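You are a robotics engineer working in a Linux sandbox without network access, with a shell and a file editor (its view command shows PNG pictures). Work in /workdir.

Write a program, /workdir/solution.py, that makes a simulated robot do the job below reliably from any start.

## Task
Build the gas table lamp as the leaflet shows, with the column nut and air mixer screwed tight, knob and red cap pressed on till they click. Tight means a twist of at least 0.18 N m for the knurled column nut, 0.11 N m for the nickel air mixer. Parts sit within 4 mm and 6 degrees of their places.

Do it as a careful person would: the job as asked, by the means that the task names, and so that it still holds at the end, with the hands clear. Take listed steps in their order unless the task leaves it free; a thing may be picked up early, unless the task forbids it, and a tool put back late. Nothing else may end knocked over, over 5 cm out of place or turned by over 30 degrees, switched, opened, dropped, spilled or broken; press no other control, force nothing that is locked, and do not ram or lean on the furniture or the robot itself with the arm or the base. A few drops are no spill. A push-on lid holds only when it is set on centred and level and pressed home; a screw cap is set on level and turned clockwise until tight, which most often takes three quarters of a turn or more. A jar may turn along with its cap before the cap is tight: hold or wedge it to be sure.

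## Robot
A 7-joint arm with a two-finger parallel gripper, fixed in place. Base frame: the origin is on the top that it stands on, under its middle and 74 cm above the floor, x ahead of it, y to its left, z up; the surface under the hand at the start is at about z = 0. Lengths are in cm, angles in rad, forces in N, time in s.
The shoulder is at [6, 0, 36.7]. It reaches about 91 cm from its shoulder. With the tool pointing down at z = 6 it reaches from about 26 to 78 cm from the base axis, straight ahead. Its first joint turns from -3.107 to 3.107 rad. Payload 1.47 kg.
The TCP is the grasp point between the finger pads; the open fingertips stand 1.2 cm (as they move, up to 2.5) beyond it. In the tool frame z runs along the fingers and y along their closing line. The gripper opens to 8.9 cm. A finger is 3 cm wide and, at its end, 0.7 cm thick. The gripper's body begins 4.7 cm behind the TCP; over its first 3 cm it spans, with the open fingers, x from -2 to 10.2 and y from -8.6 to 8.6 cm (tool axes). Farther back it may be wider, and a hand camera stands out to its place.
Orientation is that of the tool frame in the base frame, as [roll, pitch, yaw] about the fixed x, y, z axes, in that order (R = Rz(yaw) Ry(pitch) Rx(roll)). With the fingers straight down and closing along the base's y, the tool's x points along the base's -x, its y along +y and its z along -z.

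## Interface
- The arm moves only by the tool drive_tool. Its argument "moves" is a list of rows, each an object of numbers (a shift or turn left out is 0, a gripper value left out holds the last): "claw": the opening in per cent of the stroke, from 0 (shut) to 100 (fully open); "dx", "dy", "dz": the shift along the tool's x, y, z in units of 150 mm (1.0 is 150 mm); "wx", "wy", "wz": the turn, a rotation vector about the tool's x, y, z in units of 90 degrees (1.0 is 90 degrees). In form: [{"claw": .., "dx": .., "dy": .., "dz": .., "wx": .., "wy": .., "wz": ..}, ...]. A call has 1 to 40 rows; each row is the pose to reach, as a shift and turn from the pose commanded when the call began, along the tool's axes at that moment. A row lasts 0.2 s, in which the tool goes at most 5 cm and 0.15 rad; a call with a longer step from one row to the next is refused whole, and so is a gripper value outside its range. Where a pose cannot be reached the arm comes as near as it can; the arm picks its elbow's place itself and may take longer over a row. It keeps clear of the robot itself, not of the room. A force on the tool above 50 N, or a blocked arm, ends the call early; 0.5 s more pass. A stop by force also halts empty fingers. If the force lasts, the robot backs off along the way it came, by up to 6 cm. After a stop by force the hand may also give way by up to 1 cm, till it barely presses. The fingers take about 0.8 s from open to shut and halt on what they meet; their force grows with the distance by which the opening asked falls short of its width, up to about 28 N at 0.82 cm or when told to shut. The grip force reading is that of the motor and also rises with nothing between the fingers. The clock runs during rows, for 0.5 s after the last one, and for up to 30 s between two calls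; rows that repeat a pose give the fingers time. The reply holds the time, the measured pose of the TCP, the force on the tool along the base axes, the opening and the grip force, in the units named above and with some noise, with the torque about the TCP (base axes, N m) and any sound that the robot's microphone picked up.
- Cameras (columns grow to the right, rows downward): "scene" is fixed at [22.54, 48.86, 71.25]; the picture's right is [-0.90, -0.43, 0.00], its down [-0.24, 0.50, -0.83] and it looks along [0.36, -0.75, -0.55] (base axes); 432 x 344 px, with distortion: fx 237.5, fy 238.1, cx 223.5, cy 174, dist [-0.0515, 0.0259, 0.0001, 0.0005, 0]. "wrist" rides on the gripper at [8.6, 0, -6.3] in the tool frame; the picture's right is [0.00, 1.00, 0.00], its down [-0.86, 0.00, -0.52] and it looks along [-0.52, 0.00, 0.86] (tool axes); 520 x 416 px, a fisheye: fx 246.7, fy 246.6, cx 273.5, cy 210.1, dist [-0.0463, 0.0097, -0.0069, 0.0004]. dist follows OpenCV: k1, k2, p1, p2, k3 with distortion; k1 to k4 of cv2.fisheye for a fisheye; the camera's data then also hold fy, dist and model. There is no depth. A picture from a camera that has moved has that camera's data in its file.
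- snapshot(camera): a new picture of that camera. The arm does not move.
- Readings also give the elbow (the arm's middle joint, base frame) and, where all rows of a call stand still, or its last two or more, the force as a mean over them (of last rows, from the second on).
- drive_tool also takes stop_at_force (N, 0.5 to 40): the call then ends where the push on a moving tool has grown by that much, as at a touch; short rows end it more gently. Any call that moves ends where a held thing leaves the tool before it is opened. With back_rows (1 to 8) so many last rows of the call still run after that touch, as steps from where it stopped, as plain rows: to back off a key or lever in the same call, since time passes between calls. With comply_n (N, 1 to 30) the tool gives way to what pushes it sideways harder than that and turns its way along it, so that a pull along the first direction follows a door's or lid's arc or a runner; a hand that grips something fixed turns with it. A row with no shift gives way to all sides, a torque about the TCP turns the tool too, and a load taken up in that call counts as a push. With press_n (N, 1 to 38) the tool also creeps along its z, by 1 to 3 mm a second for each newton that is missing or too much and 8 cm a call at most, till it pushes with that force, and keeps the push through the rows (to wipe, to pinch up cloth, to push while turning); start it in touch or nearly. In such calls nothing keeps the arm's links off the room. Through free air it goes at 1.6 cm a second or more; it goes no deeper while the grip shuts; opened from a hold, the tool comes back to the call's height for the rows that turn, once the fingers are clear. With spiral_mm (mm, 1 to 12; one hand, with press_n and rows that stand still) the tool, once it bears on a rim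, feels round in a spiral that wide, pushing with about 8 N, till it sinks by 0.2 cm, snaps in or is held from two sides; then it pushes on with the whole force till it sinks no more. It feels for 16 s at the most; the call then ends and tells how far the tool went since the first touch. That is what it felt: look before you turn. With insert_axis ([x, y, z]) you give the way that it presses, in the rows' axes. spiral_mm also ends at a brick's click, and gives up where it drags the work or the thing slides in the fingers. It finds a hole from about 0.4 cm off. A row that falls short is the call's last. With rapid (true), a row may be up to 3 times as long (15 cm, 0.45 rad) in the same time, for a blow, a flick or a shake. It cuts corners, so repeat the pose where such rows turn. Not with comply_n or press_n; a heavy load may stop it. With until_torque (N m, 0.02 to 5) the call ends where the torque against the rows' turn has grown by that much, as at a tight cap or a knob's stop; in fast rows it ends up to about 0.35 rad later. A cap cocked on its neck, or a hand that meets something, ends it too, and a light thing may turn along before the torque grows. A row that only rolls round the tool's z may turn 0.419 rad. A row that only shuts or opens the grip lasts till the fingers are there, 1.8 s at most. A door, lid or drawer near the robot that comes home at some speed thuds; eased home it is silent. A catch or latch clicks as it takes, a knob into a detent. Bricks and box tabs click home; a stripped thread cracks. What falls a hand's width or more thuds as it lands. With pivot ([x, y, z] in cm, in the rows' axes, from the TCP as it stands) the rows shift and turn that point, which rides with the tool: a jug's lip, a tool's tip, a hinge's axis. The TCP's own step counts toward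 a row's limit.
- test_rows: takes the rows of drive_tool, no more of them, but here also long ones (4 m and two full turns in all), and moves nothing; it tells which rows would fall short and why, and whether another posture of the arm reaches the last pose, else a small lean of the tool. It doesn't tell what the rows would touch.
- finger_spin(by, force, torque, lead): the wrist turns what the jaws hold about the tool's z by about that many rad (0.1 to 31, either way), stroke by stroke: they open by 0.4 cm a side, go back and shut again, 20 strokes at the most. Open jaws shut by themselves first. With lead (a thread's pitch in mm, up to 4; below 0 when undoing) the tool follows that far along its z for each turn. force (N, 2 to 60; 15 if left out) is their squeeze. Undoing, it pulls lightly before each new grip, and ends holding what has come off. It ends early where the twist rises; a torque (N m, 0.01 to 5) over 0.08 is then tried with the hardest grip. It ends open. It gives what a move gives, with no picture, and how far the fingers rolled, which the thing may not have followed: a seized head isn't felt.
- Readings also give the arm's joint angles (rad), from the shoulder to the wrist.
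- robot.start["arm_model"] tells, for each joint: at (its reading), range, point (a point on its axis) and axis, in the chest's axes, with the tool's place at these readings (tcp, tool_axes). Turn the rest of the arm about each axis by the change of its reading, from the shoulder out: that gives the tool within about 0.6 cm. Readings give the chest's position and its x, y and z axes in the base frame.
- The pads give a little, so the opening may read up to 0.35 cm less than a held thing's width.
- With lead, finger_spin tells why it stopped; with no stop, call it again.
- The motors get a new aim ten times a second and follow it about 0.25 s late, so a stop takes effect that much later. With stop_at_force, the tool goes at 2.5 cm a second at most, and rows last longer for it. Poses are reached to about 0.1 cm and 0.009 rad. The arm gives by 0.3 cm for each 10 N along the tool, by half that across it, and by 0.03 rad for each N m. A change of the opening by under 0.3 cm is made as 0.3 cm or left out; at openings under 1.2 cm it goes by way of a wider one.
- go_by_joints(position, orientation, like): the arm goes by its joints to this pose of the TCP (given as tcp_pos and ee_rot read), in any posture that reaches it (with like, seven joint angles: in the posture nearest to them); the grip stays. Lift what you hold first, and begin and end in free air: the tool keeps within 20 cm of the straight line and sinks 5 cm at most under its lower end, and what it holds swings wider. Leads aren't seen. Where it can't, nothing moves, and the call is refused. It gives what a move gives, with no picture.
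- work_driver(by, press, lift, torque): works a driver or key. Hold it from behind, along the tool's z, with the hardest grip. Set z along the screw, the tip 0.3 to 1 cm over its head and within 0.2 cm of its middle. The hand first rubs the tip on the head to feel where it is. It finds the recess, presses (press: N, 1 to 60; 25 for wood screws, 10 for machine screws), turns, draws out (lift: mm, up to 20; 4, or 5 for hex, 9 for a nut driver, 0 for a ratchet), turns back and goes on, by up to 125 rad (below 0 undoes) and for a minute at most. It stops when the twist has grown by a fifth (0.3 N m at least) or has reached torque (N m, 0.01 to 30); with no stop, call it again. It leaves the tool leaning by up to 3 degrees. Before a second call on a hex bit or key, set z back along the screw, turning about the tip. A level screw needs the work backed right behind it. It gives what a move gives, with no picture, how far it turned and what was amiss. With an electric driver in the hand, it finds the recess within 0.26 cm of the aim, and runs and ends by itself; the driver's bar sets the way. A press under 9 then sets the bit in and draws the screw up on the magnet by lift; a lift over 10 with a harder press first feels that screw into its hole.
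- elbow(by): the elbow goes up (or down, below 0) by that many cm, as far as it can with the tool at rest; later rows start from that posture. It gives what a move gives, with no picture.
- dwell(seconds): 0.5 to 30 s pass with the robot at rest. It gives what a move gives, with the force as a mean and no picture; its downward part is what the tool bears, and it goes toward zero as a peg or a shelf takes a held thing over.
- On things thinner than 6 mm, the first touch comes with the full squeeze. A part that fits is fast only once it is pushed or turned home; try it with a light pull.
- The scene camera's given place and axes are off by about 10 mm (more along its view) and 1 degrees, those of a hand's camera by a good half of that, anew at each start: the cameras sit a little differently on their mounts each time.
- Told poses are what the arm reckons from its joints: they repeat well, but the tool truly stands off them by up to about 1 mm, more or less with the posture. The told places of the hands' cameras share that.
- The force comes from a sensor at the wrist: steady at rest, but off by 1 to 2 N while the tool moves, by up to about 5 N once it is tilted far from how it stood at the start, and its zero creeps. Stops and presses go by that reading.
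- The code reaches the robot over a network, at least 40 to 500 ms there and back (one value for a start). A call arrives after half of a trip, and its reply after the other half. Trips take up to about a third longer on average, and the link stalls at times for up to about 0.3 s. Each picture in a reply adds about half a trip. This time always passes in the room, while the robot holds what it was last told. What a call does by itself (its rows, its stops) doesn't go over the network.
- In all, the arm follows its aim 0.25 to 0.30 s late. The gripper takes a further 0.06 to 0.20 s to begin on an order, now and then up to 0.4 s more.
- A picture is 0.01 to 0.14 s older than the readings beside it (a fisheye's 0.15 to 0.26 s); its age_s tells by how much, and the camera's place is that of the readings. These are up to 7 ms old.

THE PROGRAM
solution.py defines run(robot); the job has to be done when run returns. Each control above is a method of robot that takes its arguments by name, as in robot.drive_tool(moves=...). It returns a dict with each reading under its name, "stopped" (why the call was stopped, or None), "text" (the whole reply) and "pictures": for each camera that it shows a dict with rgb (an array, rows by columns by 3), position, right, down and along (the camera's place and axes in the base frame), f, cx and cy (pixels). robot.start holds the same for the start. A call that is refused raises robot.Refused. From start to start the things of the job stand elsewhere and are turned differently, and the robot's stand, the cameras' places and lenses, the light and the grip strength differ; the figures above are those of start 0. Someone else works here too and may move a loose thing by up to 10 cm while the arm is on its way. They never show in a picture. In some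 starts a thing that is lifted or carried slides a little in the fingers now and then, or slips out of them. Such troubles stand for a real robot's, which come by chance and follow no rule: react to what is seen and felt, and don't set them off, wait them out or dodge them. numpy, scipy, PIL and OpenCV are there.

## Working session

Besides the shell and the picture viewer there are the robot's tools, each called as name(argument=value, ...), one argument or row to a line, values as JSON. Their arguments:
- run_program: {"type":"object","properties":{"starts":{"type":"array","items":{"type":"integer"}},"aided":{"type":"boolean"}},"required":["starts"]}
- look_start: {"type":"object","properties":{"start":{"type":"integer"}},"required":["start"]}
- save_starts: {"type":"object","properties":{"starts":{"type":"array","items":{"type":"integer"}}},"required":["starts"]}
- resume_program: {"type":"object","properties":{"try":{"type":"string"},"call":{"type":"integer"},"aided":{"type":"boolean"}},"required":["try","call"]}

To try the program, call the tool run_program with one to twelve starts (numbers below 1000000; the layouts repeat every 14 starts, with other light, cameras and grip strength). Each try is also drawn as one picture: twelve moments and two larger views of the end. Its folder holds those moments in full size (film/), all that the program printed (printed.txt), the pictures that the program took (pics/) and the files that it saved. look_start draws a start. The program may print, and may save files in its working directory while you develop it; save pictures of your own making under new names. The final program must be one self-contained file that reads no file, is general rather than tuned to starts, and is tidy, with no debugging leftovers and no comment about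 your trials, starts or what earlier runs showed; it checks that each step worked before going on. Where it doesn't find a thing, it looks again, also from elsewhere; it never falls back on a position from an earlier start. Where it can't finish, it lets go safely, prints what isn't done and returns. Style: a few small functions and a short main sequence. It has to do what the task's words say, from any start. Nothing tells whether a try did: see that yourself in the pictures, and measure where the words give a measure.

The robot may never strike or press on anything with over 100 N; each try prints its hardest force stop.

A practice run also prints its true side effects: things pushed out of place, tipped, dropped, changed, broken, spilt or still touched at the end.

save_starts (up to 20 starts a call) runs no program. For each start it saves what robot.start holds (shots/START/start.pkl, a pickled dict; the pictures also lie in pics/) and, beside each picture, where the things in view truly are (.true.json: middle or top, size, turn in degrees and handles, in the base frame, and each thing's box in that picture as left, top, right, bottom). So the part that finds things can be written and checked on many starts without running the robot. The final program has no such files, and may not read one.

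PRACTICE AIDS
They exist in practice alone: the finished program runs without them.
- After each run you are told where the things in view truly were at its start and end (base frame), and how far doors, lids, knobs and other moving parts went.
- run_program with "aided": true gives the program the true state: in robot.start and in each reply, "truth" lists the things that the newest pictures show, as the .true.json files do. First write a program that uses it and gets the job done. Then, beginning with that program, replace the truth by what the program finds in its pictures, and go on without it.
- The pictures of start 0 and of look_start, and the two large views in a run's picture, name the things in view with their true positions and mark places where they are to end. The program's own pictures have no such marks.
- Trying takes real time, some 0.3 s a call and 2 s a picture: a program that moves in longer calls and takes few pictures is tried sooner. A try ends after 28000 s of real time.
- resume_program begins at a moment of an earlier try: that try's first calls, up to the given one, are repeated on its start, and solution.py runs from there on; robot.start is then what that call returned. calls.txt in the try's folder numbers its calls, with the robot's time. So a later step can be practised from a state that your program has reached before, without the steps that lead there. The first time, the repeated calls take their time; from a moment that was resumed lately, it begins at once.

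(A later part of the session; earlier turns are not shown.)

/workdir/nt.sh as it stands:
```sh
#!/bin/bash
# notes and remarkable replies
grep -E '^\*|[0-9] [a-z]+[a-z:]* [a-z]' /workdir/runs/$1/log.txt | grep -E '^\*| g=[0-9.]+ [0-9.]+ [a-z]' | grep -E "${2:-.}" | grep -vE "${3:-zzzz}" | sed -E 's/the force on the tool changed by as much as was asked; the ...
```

run_program(
  starts=[1,9,3,4],
  aided=true,
)

```text
start 1: the program crashed; ended at 718 s after 285 calls; force stops 0; side effects: tl gallery is still touched; picture: runs/014_start1/film.png
truly, at the start (base frame, cm): table lamp foot middle [33.4, -39.5, 5.1], turned -97.0 degrees; brass foot cover middle [20.6, -21.7, 1.6], turned -90.0 degrees; bronze spindle middle [20.8, -54.7, 1.9], turned -89.0 degrees; blue china ball middle [35.1, -61.5, 2.4], turned -89.0 degrees; copper collar middle [21.0, -61.3, 1.4], turned -89.0 degrees; air shutter ring middle [28.0, -61.1, 1.7], turned -89.0 degrees; blued mixing tube middle [42.3, -74.0, 3.3], turned -89.0 degrees; pierced gallery middle [30.6, -21.8, 1.8], turned -90.0 degrees; bronze burner head middle [28.1, -67.7, 1.9], turned -89.0 degrees; white lamp mantle middle [35.3, -74.1, 3.4], turned -89.0 degrees; shade carrier middle [23.1, -7.4, 1.5], turned -90.0 degrees; glass chimney middle [42.7, -62.8, 5.9], turned -89.0 degrees; green glass shade middle [38.3, -7.5, 4.3], turned -90.0 degrees; nickel shade crown middle [40.6, -21.8, 1.5], turned -90.0 degrees; copper smoke cowl middle [38.3, -54.3, 2.5], turned -89.0 degrees; knurled column nut middle [21.1, -67.9, 2.2], turned -89.0 degrees
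truly, at the end (base frame, cm): table lamp foot middle [33.4, -39.5, 5.1], turned -97.0 degrees; brass foot cover middle [33.5, -38.1, 2.3], turned -87.0 degrees; blue china ball middle [33.6, -38.1, 6.5], turned 31.0 degrees; copper collar middle [33.5, -38.2, 8.5], turned -97.0 degrees; air shutter ring middle [33.5, -38.1, 11.8], turned -72.0 degrees; blued mixing tube middle [33.5, -38.1, 14.8], turned -109.0 degrees; pierced gallery middle [30.6, -21.7, 26.3], turned -90.0 degrees; bronze burner head middle [28.1, -67.7, 1.9], turned -89.0 degrees; shade carrier middle [23.1, -7.4, 1.5], turned -90.0 degrees; glass chimney middle [42.7, -62.8, 5.9], turned -89.0 degrees; green glass shade middle [38.3, -7.5, 4.3], turned -90.0 degrees; nickel shade crown middle [40.6, -21.8, 1.5], turned -90.0 degrees; copper smoke cowl middle [38.3, -54.3, 2.5], turned -89.0 degrees; knurled column nut middle [33.5, -38.1, 10.3], turned -58.0 degrees; nickel air mixer middle [33.5, -38.1, 12.0], turned -70.0 degrees; black gas knob middle [32.8, -44.3, 3.2], turned -60.0 degrees
Traceback (most recent call last):
  File "solution.py", line 791, in run
    put(arm, bench, name, pick(arm, bench, name))
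    ~~~^^^^^^^^^^^^^^^^^^^^^^^^^^^^^^^^^^^^^^^^^^
  File "solution.py", line 703, in put
    views = [look_down(arm, bench, axis, bearing, lean), hover(arm, axis + (top + 2) * UP - hand_axes(bearing, lean) @ grip, bearing, lean)]
             ~~~~~~~~~^^^^^^^^^^^^^^^^^^^^^^^^^^^^^^^^^
  File "solution.py", line 584, in look_down
    travel(arm, bench, tcp, bearing, lean)
    ~~~~~~^^^^^^^^^^^^^^^^^^^^^^^^^^^^^^^^
  File "solution.py", line 558, in travel
    arm.unwind()
    ~~~~~~~~~~^^
  File "solution.py", line 258, in unwind
    self.read(self.robot.go_by_joints(position=self.tcp.tolist(), orientation=angles.tolist(), like=list(map(float, like))))
              ~~~~~~~~~~~~~~~~~~~~~~~^^^^^^^^^^^^^^^^^^^^^^^^^^^^^^^^^^^^^^^^^^^^^^^^^^^^^^^^^^^^^^^^^^^^^^^^^^^^^^^^^^^^^^
Refused: it found no way there; nothing moved

start 9: the program ran to its end; ended at 995 s after 450 calls; force stops 1, the hardest at 50 N; side effects: none; picture: runs/014_start9/film.png
truly, at the start (base frame, cm): table lamp foot middle [25.8, -40.0, 5.1], turned -93.0 degrees; brass foot cover middle [16.8, -22.8, 1.6], turned -90.0 degrees; bronze spindle middle [16.3, -54.0, 1.9], turned -90.0 degrees; blue china ball middle [30.4, -61.2, 2.4], turned -90.0 degrees; copper collar middle [16.3, -60.6, 1.4], turned -90.0 degrees; air shutter ring middle [23.3, -60.6, 1.7], turned -90.0 degrees; blued mixing tube middle [37.3, -73.8, 3.3], turned -90.0 degrees; pierced gallery middle [26.8, -22.8, 1.8], turned -90.0 degrees; bronze burner head middle [23.3, -67.2, 1.9], turned -90.0 degrees; white lamp mantle middle [30.3, -73.8, 3.4], turned -90.0 degrees; shade carrier middle [19.2, -8.5, 1.5], turned -90.0 degrees; glass chimney middle [38.0, -62.6, 5.9], turned -90.0 degrees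; green glass shade middle [34.4, -8.5, 4.3], turned -90.0 degrees; nickel shade crown middle [36.8, -22.8, 1.5], turned -90.0 degrees; copper smoke cowl middle [33.8, -54.0, 2.5], turned -90.0 degrees; knurled column nut middle [16.3, -67.2, 2.2], turned -90.0 degrees
truly, at the end (base frame, cm): table lamp foot middle [25.8, -39.9, 5.1], turned -94.0 degrees; brass foot cover middle [25.9, -38.5, 2.3], turned -99.0 degrees; blue china ball middle [25.8, -38.5, 6.5], turned 25.0 degrees; white lamp mantle middle [25.9, -38.6, 19.1], turned -72.0 degrees; shade carrier middle [25.9, -38.5, 15.6], turned -120.0 degrees; glass chimney middle [26.0, -38.5, 20.1], turned -90.0 degrees; green glass shade middle [26.0, -38.5, 18.7], turned -136.0 degrees; nickel shade crown middle [26.0, -38.5, 21.8], turned -106.0 degrees; copper smoke cowl middle [26.0, -38.5, 25.9], turned -90.0 degrees; black gas knob middle [25.5, -44.7, 3.2], turned -75.0 degrees; gas table lamp leaflet middle [52.6, -40.5, 13.3], turned -89.0 degrees; lamp shade parts board middle [26.8, -14.0, 0.5], turned -90.0 degrees; lamp burner parts board middle [26.8, -64.0, 1.0], turned -90.0 degrees

start 3: the program ran to its end; ended at 179 s after 97 calls; force stops 1, the hardest at 50 N; side effects: none; picture: runs/014_start3/film.png
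truly, at the start (base frame, cm): table lamp foot middle [34.4, -38.5, 5.1], turned -82.0 degrees; brass foot cover middle [19.8, -21.5, 1.6], turned -93.0 degrees; bronze spindle middle [20.5, -53.1, 1.9], turned -93.0 degrees; blue china ball middle [34.1, -61.1, 2.4], turned -93.0 degrees; copper collar middle [20.1, -59.7, 1.4], turned -93.0 degrees; air shutter ring middle [27.1, -60.1, 1.7], turned -93.0 degrees; blued mixing tube middle [40.4, -74.0, 3.3], turned -93.0 degrees; pierced gallery middle [29.8, -22.1, 1.8], turned -93.0 degrees; bronze burner head middle [26.7, -66.7, 1.9], turned -93.0 degrees; white lamp mantle middle [33.4, -73.7, 3.4], turned -93.0 degrees; shade carrier middle [23.0, -7.4, 1.5], turned -93.0 degrees; glass chimney middle [41.7, -62.9, 5.9], turned -93.0 degrees; green glass shade middle [38.2, -8.3, 4.3], turned -93.0 degrees; nickel shade crown middle [39.8, -22.7, 1.5], turned -93.0 degrees; copper smoke cowl middle [37.9, -54.1, 2.5], turned -93.0 degrees; knurled column nut middle [19.7, -66.3, 2.2], turned -93.0 degrees
truly, at the end (base frame, cm): table lamp foot middle [34.4, -38.5, 5.1], turned -82.0 degrees; brass foot cover middle [19.9, -21.5, 1.6], turned -92.0 degrees; bronze spindle middle [20.5, -53.1, 1.9], turned -93.0 degrees; blue china ball middle [34.1, -61.1, 2.4], turned -93.0 degrees; copper collar middle [20.1, -59.7, 1.4], turned -93.0 degrees; air shutter ring middle [27.1, -60.1, 1.7], turned -93.0 degrees; blued mixing tube middle [40.4, -74.0, 3.3], turned -93.0 degrees; pierced gallery middle [29.8, -22.1, 1.8], turned -93.0 degrees; bronze burner head middle [26.7, -66.7, 1.9], turned -93.0 degrees; white lamp mantle middle [33.4, -73.7, 3.4], turned -93.0 degrees; shade carrier middle [23.0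, -7.4, 1.5], turned -93.0 degrees; glass chimney middle [41.7, -62.9, 5.9], turned -93.0 degrees; green glass shade middle [38.2, -8.3, 4.3], turned -93.0 degrees; nickel shade crown middle [39.8, -22.7, 1.5], turned -93.0 degrees; copper smoke cowl middle [37.9, -54.1, 2.5], turned -93.0 degrees; knurled column nut middle [19.7, -66.3, 2.2], turned -93.0 degrees
['foot cover:pick'] the arm fell short (stopped in row 7: the held thing left the tool; the commanded pose is now the measured one)

start 4: the program ran to its end; ended at 1085 s after 472 calls; force stops 0; side effects: none; picture: runs/014_start4/film.png
truly, at the start (base frame, cm): table lamp foot middle [33.7, -33.4, 5.1], turned -85.0 degrees; brass foot cover middle [20.4, -18.6, 1.6], turned -90.0 degrees; bronze spindle middle [20.1, -47.9, 1.9], turned -88.0 degrees; blue china ball middle [34.4, -54.8, 2.4], turned -88.0 degrees; copper collar middle [20.3, -54.5, 1.4], turned -88.0 degrees; air shutter ring middle [27.3, -54.4, 1.7], turned -88.0 degrees; blued mixing tube middle [41.6, -67.2, 3.3], turned -88.0 degrees; pierced gallery middle [30.4, -18.5, 1.8], turned -90.0 degrees; bronze burner head middle [27.4, -60.9, 1.9], turned -88.0 degrees; white lamp mantle middle [34.6, -67.4, 3.4], turned -88.0 degrees; shade carrier middle [22.7, -4.3, 1.5], turned -90.0 degrees; glass chimney middle [42.0, -56.0, 5.9], turned -88.0 degrees; green glass shade middle [37.9, -4.2, 4.3], turned -90.0 degrees; nickel shade crown middle [40.4, -18.5, 1.5], turned -90.0 degrees; copper smoke cowl middle [37.6, -47.5, 2.5], turned -88.0 degrees; knurled column nut middle [20.4, -61.1, 2.2], turned -88.0 degrees
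truly, at the end (base frame, cm): table lamp foot middle [33.7, -33.4, 5.1], turned -85.0 degrees; white lamp mantle middle [33.6, -32.0, 19.1], turned -103.0 degrees; shade carrier middle [33.6, -32.0, 15.6], turned -104.0 degrees; glass chimney middle [33.7, -32.0, 20.1], turned -81.0 degrees; green glass shade middle [33.7, -32.0, 18.7], turned -132.0 degrees; nickel shade crown middle [33.7, -32.0, 21.8], turned -71.0 degrees; copper smoke cowl middle [33.8, -32.0, 25.9], turned -81.0 degrees; black gas knob middle [34.2, -38.2, 3.2], turned -114.0 degrees; gas table lamp leaflet middle [57.7, -34.0, 13.3], turned -91.0 degrees; lamp shade parts board middle [30.3, -9.7, 0.5], turned -90.0 degrees; lamp burner parts board middle [30.8, -57.7, 1.0], turned -88.0 degrees
```

View /workdir/runs/014_start4/film.png

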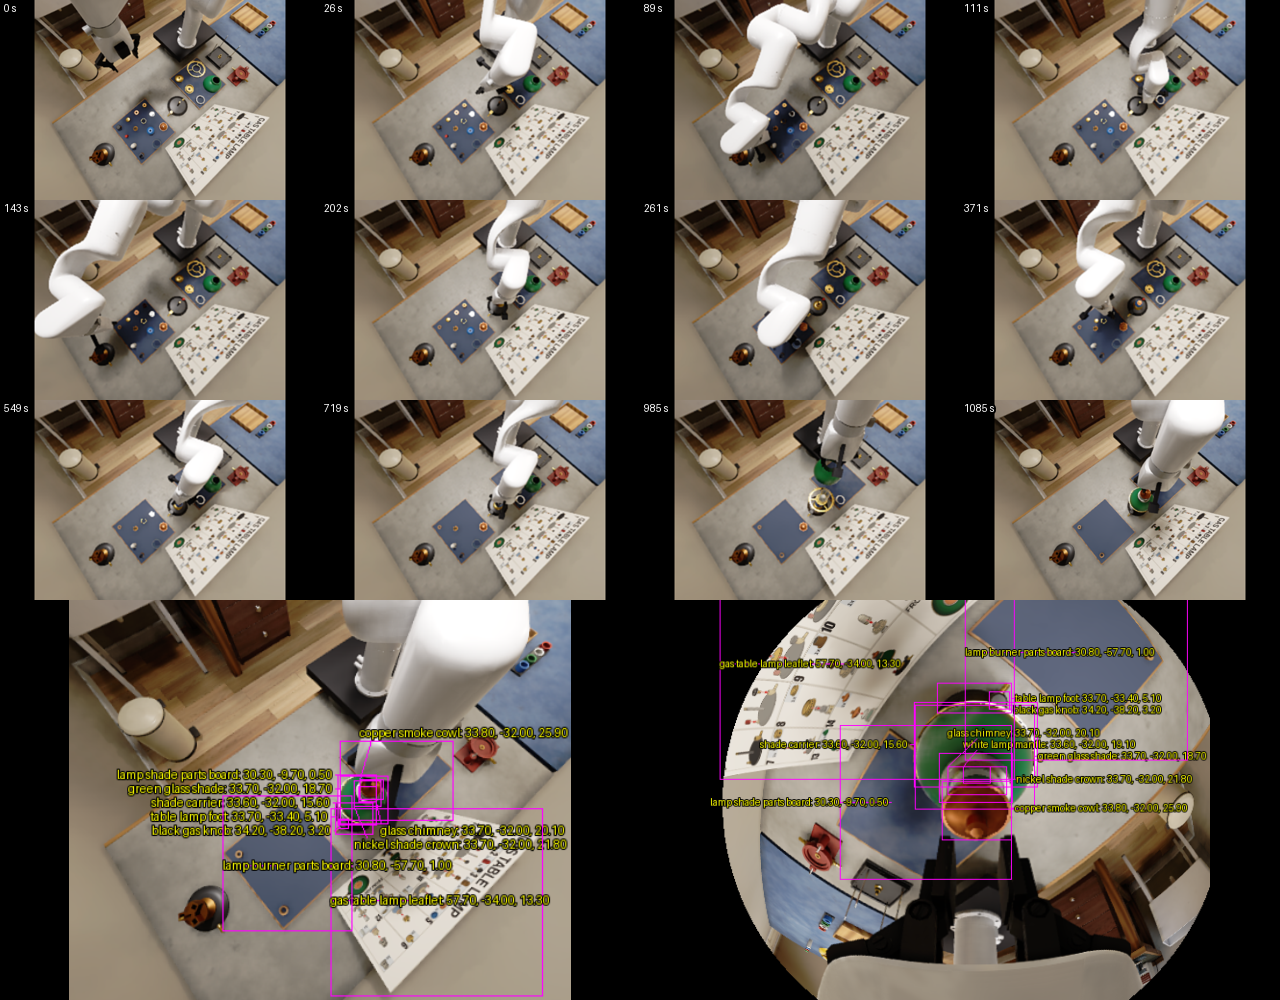

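```bash
cd /workdir && ./nt.sh 014_start4 . 'there|down True' 300 | tail -120
```

```text
* 86 knob:press check [34.21 -38.15 -0.81] 0.26 []
* 92 foot cover:pick -52.26 0 1.41 [20.39 -18.6 0.9 ] single [20.44 -18.61 0.9 ] 0.73 [20.36 -18.6 0.9 ] 0.62
* 95 foot cover:pick gap 5.76 grip [-0.03 -0. 2.29]
* 102 foot cover:put -39.26 -0.44 seen [-0.11 0.02 -0. ] 0.48 gap 5.76 [(array([-0.02 -0.03 -0.09]) 0)]
* 102 foot cover:put whole [33.62 -32.06 0. ] 0.58 mate [33.59 -32.06 -0.07] 0.63 single [33.61 -32.06 0. ] 0.75 [33.88 -32.28 0. ] 0.58
* 105 foot cover:lower rest [-0.02 -0.02 0.02]
* 108 foot cover:check check [33.57 -32.09 0.08] 0.63 [([1.6 3.0] 0)]
* 113 spindle:pick -73.64 0 1.06 [20.08 -47.97 0.9 ] single [20.08 -47.98 0.9 ] 0.84 [20.08 -47.95 0.9 ] 0.43
* 116 spindle:pick gap 2.49 grip [0.01 -0.01 3.07]
* 122 spindle:put -49.26 0.59 seen [0.02 -0. -0. ] 0.41 gap 2.49 [(array([-0.04 -0.01 -0.04]) 1)]
* 122 spindle:put whole [33.59 -32.09 0. ] 0.60 mate [33.62 -32.09 0.04] 0.50 single [33.62 -32.09 0. ] 0.69 [33.59 -32.06 0. ] 0.46
* 124 spindle:lower down False [33.6 -32.09 2.97] [-0.1 0.5 0.2]
* 125 spindle:lower rest [-0.02 -0. -0.03]
* 128 spindle:check check [33.64 -32.07 -0.07] 0.44 [([3.0 5.0] 0)]
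* 134 china ball:pick -172.61 0 1.25 [34.38 -54.77 0.9 ] single [34.38 -54.78 0.9 ] 0.83 [34.41 -54.75 0.9 ] 0.62
* 137 china ball:pick gap 4.55 grip [0.02 0. 2.9 ]
* 143 china ball:put -49.26 1.65 seen [-0.01 -0.01 -0. ] 0.62 gap 4.55 [(array([0.02 0.04 -0.07]) 0)]
* 143 china ball:put whole [33.64 -32.1 0. ] 0.56 mate [33.63 -32.07 -0.01] 0.55 single [33.61 -32.1 0. ] 0.79 [33.64 -32.07 0. ] 0.52
* 145 china ball:lower down False [33.58 -32.05 4.97] [0.3 0.5 0.2]
* 146 china ball:lower rest [-0.04 0.02 -0.03]
* 149 china ball:check check [33.64 -32.06 -0.04] 0.60 [([5.0 8.0] 0)]
* 155 collar:pick -75.37 0 1.19 [20.23 -54.53 0.9 ] single [20.26 -54.56 0.9 ] 0.67 [20.26 -54.58 0.9 ] 0.61
* 158 collar:pick gap 2.75 grip [-0.07 0.01 2.73]
* 165 collar:put -49.26 0.84 seen [-0.11 -0.02 0. ] 0.42 gap 2.75 [(array([-0.03 -0.02 -0.09]) 0)]
* 165 collar:put whole [33.64 -32.1 0. ] 0.58 mate [33.61 -32.07 -0.04] 0.53 single [33.61 -32.07 0. ] 0.78 [33.69 -32.13 0. ] 0.46
* 167 collar:lower down False [33.6 -32.08 7.94] [0.2 0.1 0.7]
* 168 collar:lower rest [-0.01 -0.01 -0.06]
* 171 collar:check check [33.63 -32.05 -0.1 ] 0.62 [([8.0 9.0] 0)]
* 177 column nut:pick -76.76 0 1.53 [20.39 -61.17 0.9 ] single [20.44 -61.17 0.9 ] 0.73 [19.87 -61.55 0.9 ] 0.02
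* 177 column nut:pick doubt column nut 1.30 column nut 1.30 air mixer 0.96 shutter ring 1.06 burner head 1.10 column nut 0.04
* 191 column nut:pick search [('column nut' array([20.39 -61.17 0.9 ]) array([24.3 -57.73 0.9 ]))] [('column nut' 0.83)]
* 196 column nut:pick -92.42 0 0.30 [24.3 -57.73 0.9 ] single [24.28 -57.78 0.9 ] 0.75 [24.28 -57.65 0.9 ] 0.43
* 199 column nut:pick gap 2.60 grip [0.01 -0. 2.79]
* 206 column nut:put -49.26 0.95 seen [-0.1 0.02 0. ] 0.46 gap 2.60 [(array([0. -0.04 -0.02]) 0)]
* 206 column nut:put whole [33.62 -32.09 0. ] 0.56 mate [33.59 -32.09 0.02] 0.39 single [33.59 -32.07 0. ] 0.69 [33.7 -32.22 0. ] 0.27
* 208 column nut:lower down False [33.57 -32.02 9.55] [0. 1. -0.1]
* 209 column nut:lower rest [-0.02 0.07 -0.02]
 210 column nut:lower g=3.92 0.0 fingers rolled: 18.5 | strokes: 7
 211 column nut:lower g=3.92 0.2 fingers rolled: 16.406 | strokes: 6
 212 column nut:lower g=3.92 0.0 fingers rolled: 2.304 | strokes: 3 | stopped: the twist at the wrist rose to the torque asked for
* 215 column nut:check check [33.59 -32.07 0. ] 0.49 [([9.0 11.6] 0)]
* 220 air mixer:pick -66.23 0 3.08 [27.03 -47.74 0.9 ] single [27. -47.79 0.9 ] 0.47 [27.08 -47.82 0.9 ] 0.50
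* 223 air mixer:pick gap 2.40 grip [-0.03 -0. 3.17]
* 229 air mixer:put -49.31 1.40 seen [-0.09 -0.03 -0. ] 0.49 gap 2.40 []
* 229 air mixer:put whole [33.64 -32.03 0. ] 0.58 mate [33.6 -32.02 0.09] 0.59 single [33.59 -32.03 0. ] 0.77 [33.58 -31.98 0. ] 0.47
* 231 air mixer:lower down False [33.6 -32.06 10.95] [1.8 0. -0.1]
* 232 air mixer:lower rest [0.01 -0.04 -0.01]
 233 air mixer:lower g=3.63 0.1 fingers rolled: 19.199 | strokes: 7
 234 air mixer:lower g=3.72 0.0 fingers rolled: 5.393 | strokes: 4 | stopped: the twist at the wrist rose to the torque asked for
* 237 air mixer:check check [33.6 -32.05 -0.03] 0.39 []
* 244 shutter ring:pick -68.65 0 3.19 [27.26 -54.38 0.9 ] single [27.26 -54.36 0.9 ] 0.83 [27.28 -54.38 0.9 ] 0.56
* 247 shutter ring:pick gap 2.99 grip [0. -0.02 2.79]
* 253 shutter ring:put -49.24 0.50 seen [-0.13 0.07 -0. ] 0.38 gap 2.99 [(array([-0.03 -0.01 -0.07]) 0)]
* 253 shutter ring:put whole [33.65 -32.05 0. ] 0.54 mate [33.6 -32.02 0. ] 0.49 single [33.58 -32.03 0. ] 0.53 [33.65 -32.03 0. ] 0.48
* 256 shutter ring:lower down False [33.61 -32.07 10.97] [0.3 0.1 0.6]
* 257 shutter ring:lower rest [0. -0.05 -0.03]
* 260 shutter ring:check check [33.59 -32.03 -0.09] 0.40 [([11.0 12.6] 0)]
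* 267 mixing tube:pick -62.05 12 1.60 [41.64 -67.18 0.9 ] single [41.56 -67.18 0.9 ] 0.53 [41.58 -67.08 0.9 ] 0.23
* 270 mixing tube:pick gap 1.41 grip [-0.89 0.04 5.34]
* 276 mixing tube:put -49.24 1.61 seen [0.02 0.1 0. ] 0.14 gap 1.41 [(array([0.09 0. -0.08]) 0)]
* 276 mixing tube:put whole [33.66 -32.07 0. ] 0.56 mate [33.68 -32.15 0.03] 0.50 single [33.65 -32.15 0. ] 0.57 [33.68 -32.14 0. ] 0.46
* 278 mixing tube:lower down False [33.62 -32.12 13.18] [-0.2 -0.1 0.2]
* 280 mixing tube:lower down False [33.6 -32.13 13.19] [0.2 0.6 0.8]
* 281 mixing tube:lower rest [-0.07 0.02 0.79]
* 284 mixing tube:check check [33.72 -32.11 0.1 ] 0.36 [([12.4 17.2] 0)]
* 290 gallery:pick -37.20 0 3.05 [30.39 -18.52 0.9 ] single [30.38 -18.47 0.9 ] 0.56 [30.41 -18.52 0.9 ] 0.50
* 293 gallery:pick gap 5.17 grip [0.01 -0.05 2.78]
* 299 gallery:put -49.27 2.00 seen [-0. -0.02 0. ] 0.44 gap 5.17 [(array([0.02 0.02 -0.05]) 0)]
* 299 gallery:put whole [33.65 -32.08 0. ] 0.52 mate [33.6 -32.05 0.06] 0.51 single [33.6 -32.04 0. ] 0.56 [33.73 -32.15 0. ] 0.33
* 301 gallery:lower down False [33.56 -32.04 14.64] [0.4 -0.4 0.8]
* 302 gallery:lower rest [-0.05 0.01 -0.06]
* 305 gallery:check check [33.64 -32.02 0. ] 0.52 [([14.7 16.3] 0)]
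* 312 burner head:pick -70.63 0 2.90 [27.42 -60.94 0.9 ] single [27.41 -60.97 0.9 ] 0.66 [27.45 -60.95 0.9 ] 0.40
* 315 burner head:pick gap 2.00 grip [0. -0.03 3.21]
* 321 burner head:put -49.27 0.62 seen [0.01 -0.03 0. ] 0.39 gap 2.00 [(array([-0.06 -0.01 -0.04]) 0)]
* 321 burner head:put whole [33.63 -32.04 0. ] 0.48 mate [33.63 -32.01 -0.07] 0.61 single [33.63 -32.01 0. ] 0.75 [33.51 -31.91 0. ] 0.48
* 323 burner head:lower down False [33.61 -31.98 16.17] [0.4 -0.3 0.3]
* 324 burner head:lower rest [-0.03 0.04 -0.03]
* 327 burner head:check check [33.63 -32.01 -0.01] 0.43 [([16.2 18.2] 0)]
* 334 mantle:pick -46.98 8 1.24 [34.61 -67.34 0.9 ] single [34.62 -67.39 0.9 ] 0.63 [34.62 -67.34 0.9 ] 0.46
* 337 mantle:pick gap 2.73 grip [-0.26 0. 2.9 ]
* 343 mantle:put -59.21 0.57 seen [-0.03 0.43 -0. ] 0.28 gap 2.73 [(array([0.01 0.01 -0.05]) 0)]
* 343 mantle:put whole [33.63 -32.04 0. ] 0.45 mate [33.6 -31.95 -0.18] 0.41 single [33.59 -31.99 0. ] 0.63 [33.68 -31.98 0. ] 0.27
* 347 mantle:lower down False [33.57 -31.95 16.56] [0.3 -0.3 0.7]
* 348 mantle:lower rest [-0.02 -0.02 -0.04]
* 351 mantle:check check [33.64 -31.93 0.01] 0.41 [([16.6 21.6] 0)]
* 357 shade carrier:pick -34.40 -16 1.47 [22.73 -4.29 0.9 ] single [22.75 -4.26 0.9 ] 0.62 [22.73 -4.26 0.9 ] 0.58
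* 360 shade carrier:pick gap 5.87 grip [0.57 0.02 2.87]
* 366 shade carrier:put -49.26 0.86 seen [0. 0. 0.] 0.51 gap 5.87 [(array([-0.02 -0.03 -0.05]) 0)]
* 366 shade carrier:put whole [33.6 -32.03 0. ] 0.51 mate [33.56 -32.02 -0.12] 0.48 single [33.57 -32.02 0. ] 0.59 [33.66 -32.06 0. ] 0.28
* 369 shade carrier:lower down False [33.6 -32.08 15.06] [0.4 -0.2 -0.2]
* 370 shade carrier:lower rest [0.03 -0.07 0.06]
* 373 shade carrier:check check [33.59 -32. 0.05] 0.48 [([15.1 16.2] 0)]
* 379 chimney:pick -57.21 0 2.87 [42.03 -55.94 0.9 ] single [42.03 -55.94 0.9 ] 0.67 [42.05 -56. 0.9 ] 0.44
* 382 chimney:pick gap 4.44 grip [-0.04 -0.09 9.84]
* 389 chimney:put -49.26 1.88 seen [-0.01 -0.05 0. ] 0.25 gap 4.44 [(array([-0.03 -0.01 -0.05]) 0)]
* 389 chimney:put whole [33.6 -32.05 0. ] 0.44 mate [33.62 -31.99 0.36] 0.40 single [33.75 -32.02 0. ] 0.46 [33.62 -31.95 0. ] 0.36
* 396 chimney:lower down False [33.63 -32.02 15.03] [-0.1 -0.1 1. ]
* 397 chimney:lower rest [0.03 -0.04 0.03]
* 400 chimney:check check [33.63 -31.98 -0.04] 0.33 [([15.1 25.1] 0)]
* 407 shade:pick -7.40 0 3.71 [37.9 -4.14 0.9 ] single [37.91 -4.18 0.9 ] 0.62 [37.91 -4.21 0.9 ] 0.45
* 410 shade:pick gap 5.37 grip [0.05 -0.01 7.64]
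* 417 shade:put -49.19 0.98 seen [-0.03 0.01 -0. ] 0.43 gap 5.37 [(array([-0.08 -0.04 0. ]) 0)]
* 417 shade:put whole [33.63 -32.04 0. ] 0.49 mate [33.66 -32.01 -0.06] 0.41 single [33.66 -32.01 0. ] 0.57 [33.37 -32.3 0. ] 0.00
* 423 shade:lower down False [33.71 -32.05 15.3 ] [0.4 -0.1 0.8]
* 424 shade:lower rest [0.02 -0.03 0.04]
* 427 shade:check check [33.73 -31.96 -0.26] 0.38 [([15.3 22.1] 0)]
* 434 shade crown:pick -68.20 0 0.97 [40.39 -18.44 0.9 ] single [40.42 -18.5 0.9 ] 0.83 [40.41 -18.5 0.9 ] 0.75
* 437 shade crown:pick gap 5.87 grip [0.01 0. 2.28]
* 443 shade crown:put -49.19 0.97 seen [-0.05 0.01 -0. ] 0.42 gap 5.87 [(array([-0.04 -0.01 -0.04]) 0)]
* 443 shade crown:put whole [33.72 -31.99 0. ] 0.37 mate [33.72 -32. -0.01] 0.52 single [33.72 -32. 0. ] 0.61 [33.57 -32.12 0. ] 0.29
* 445 shade crown:lower rest [0.02 -0.04 -0.3 ]
* 448 shade crown:check check [33.74 -31.99 -0.36] 0.52 [([21.2 22.4] 0)]
* 454 smoke cowl:pick -56.38 0 3.74 [37.58 -47.5 0.9 ] single [37.58 -47.46 0.9 ] 0.56 [37.56 -47.48 0.9 ] 0.55
* 457 smoke cowl:pick gap 1.36 grip [0.05 -0.07 4.66]
* 464 smoke cowl:put -49.19 1.41 seen [-0.02 -0.04 -0. ] 0.57 gap 1.36 [(array([-0.06 -0.02 -0.11]) 0)]
* 464 smoke cowl:put whole [33.72 -32.03 0. ] 0.39 mate [33.76 -32.01 -0.24] 0.36 single [33.49 -32.05 0. ] 0.36 [33.69 -32.06 0. ] 0.36
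* 468 smoke cowl:lower down False [33.82 -32.03 24.23] [0.2 -0.1 1.1]
* 469 smoke cowl:lower rest [0.06 -0.03 0.03]
* 472 smoke cowl:check check [33.76 -32.01 0.07] 0.45 [([24.3 27.5] 0)]
```

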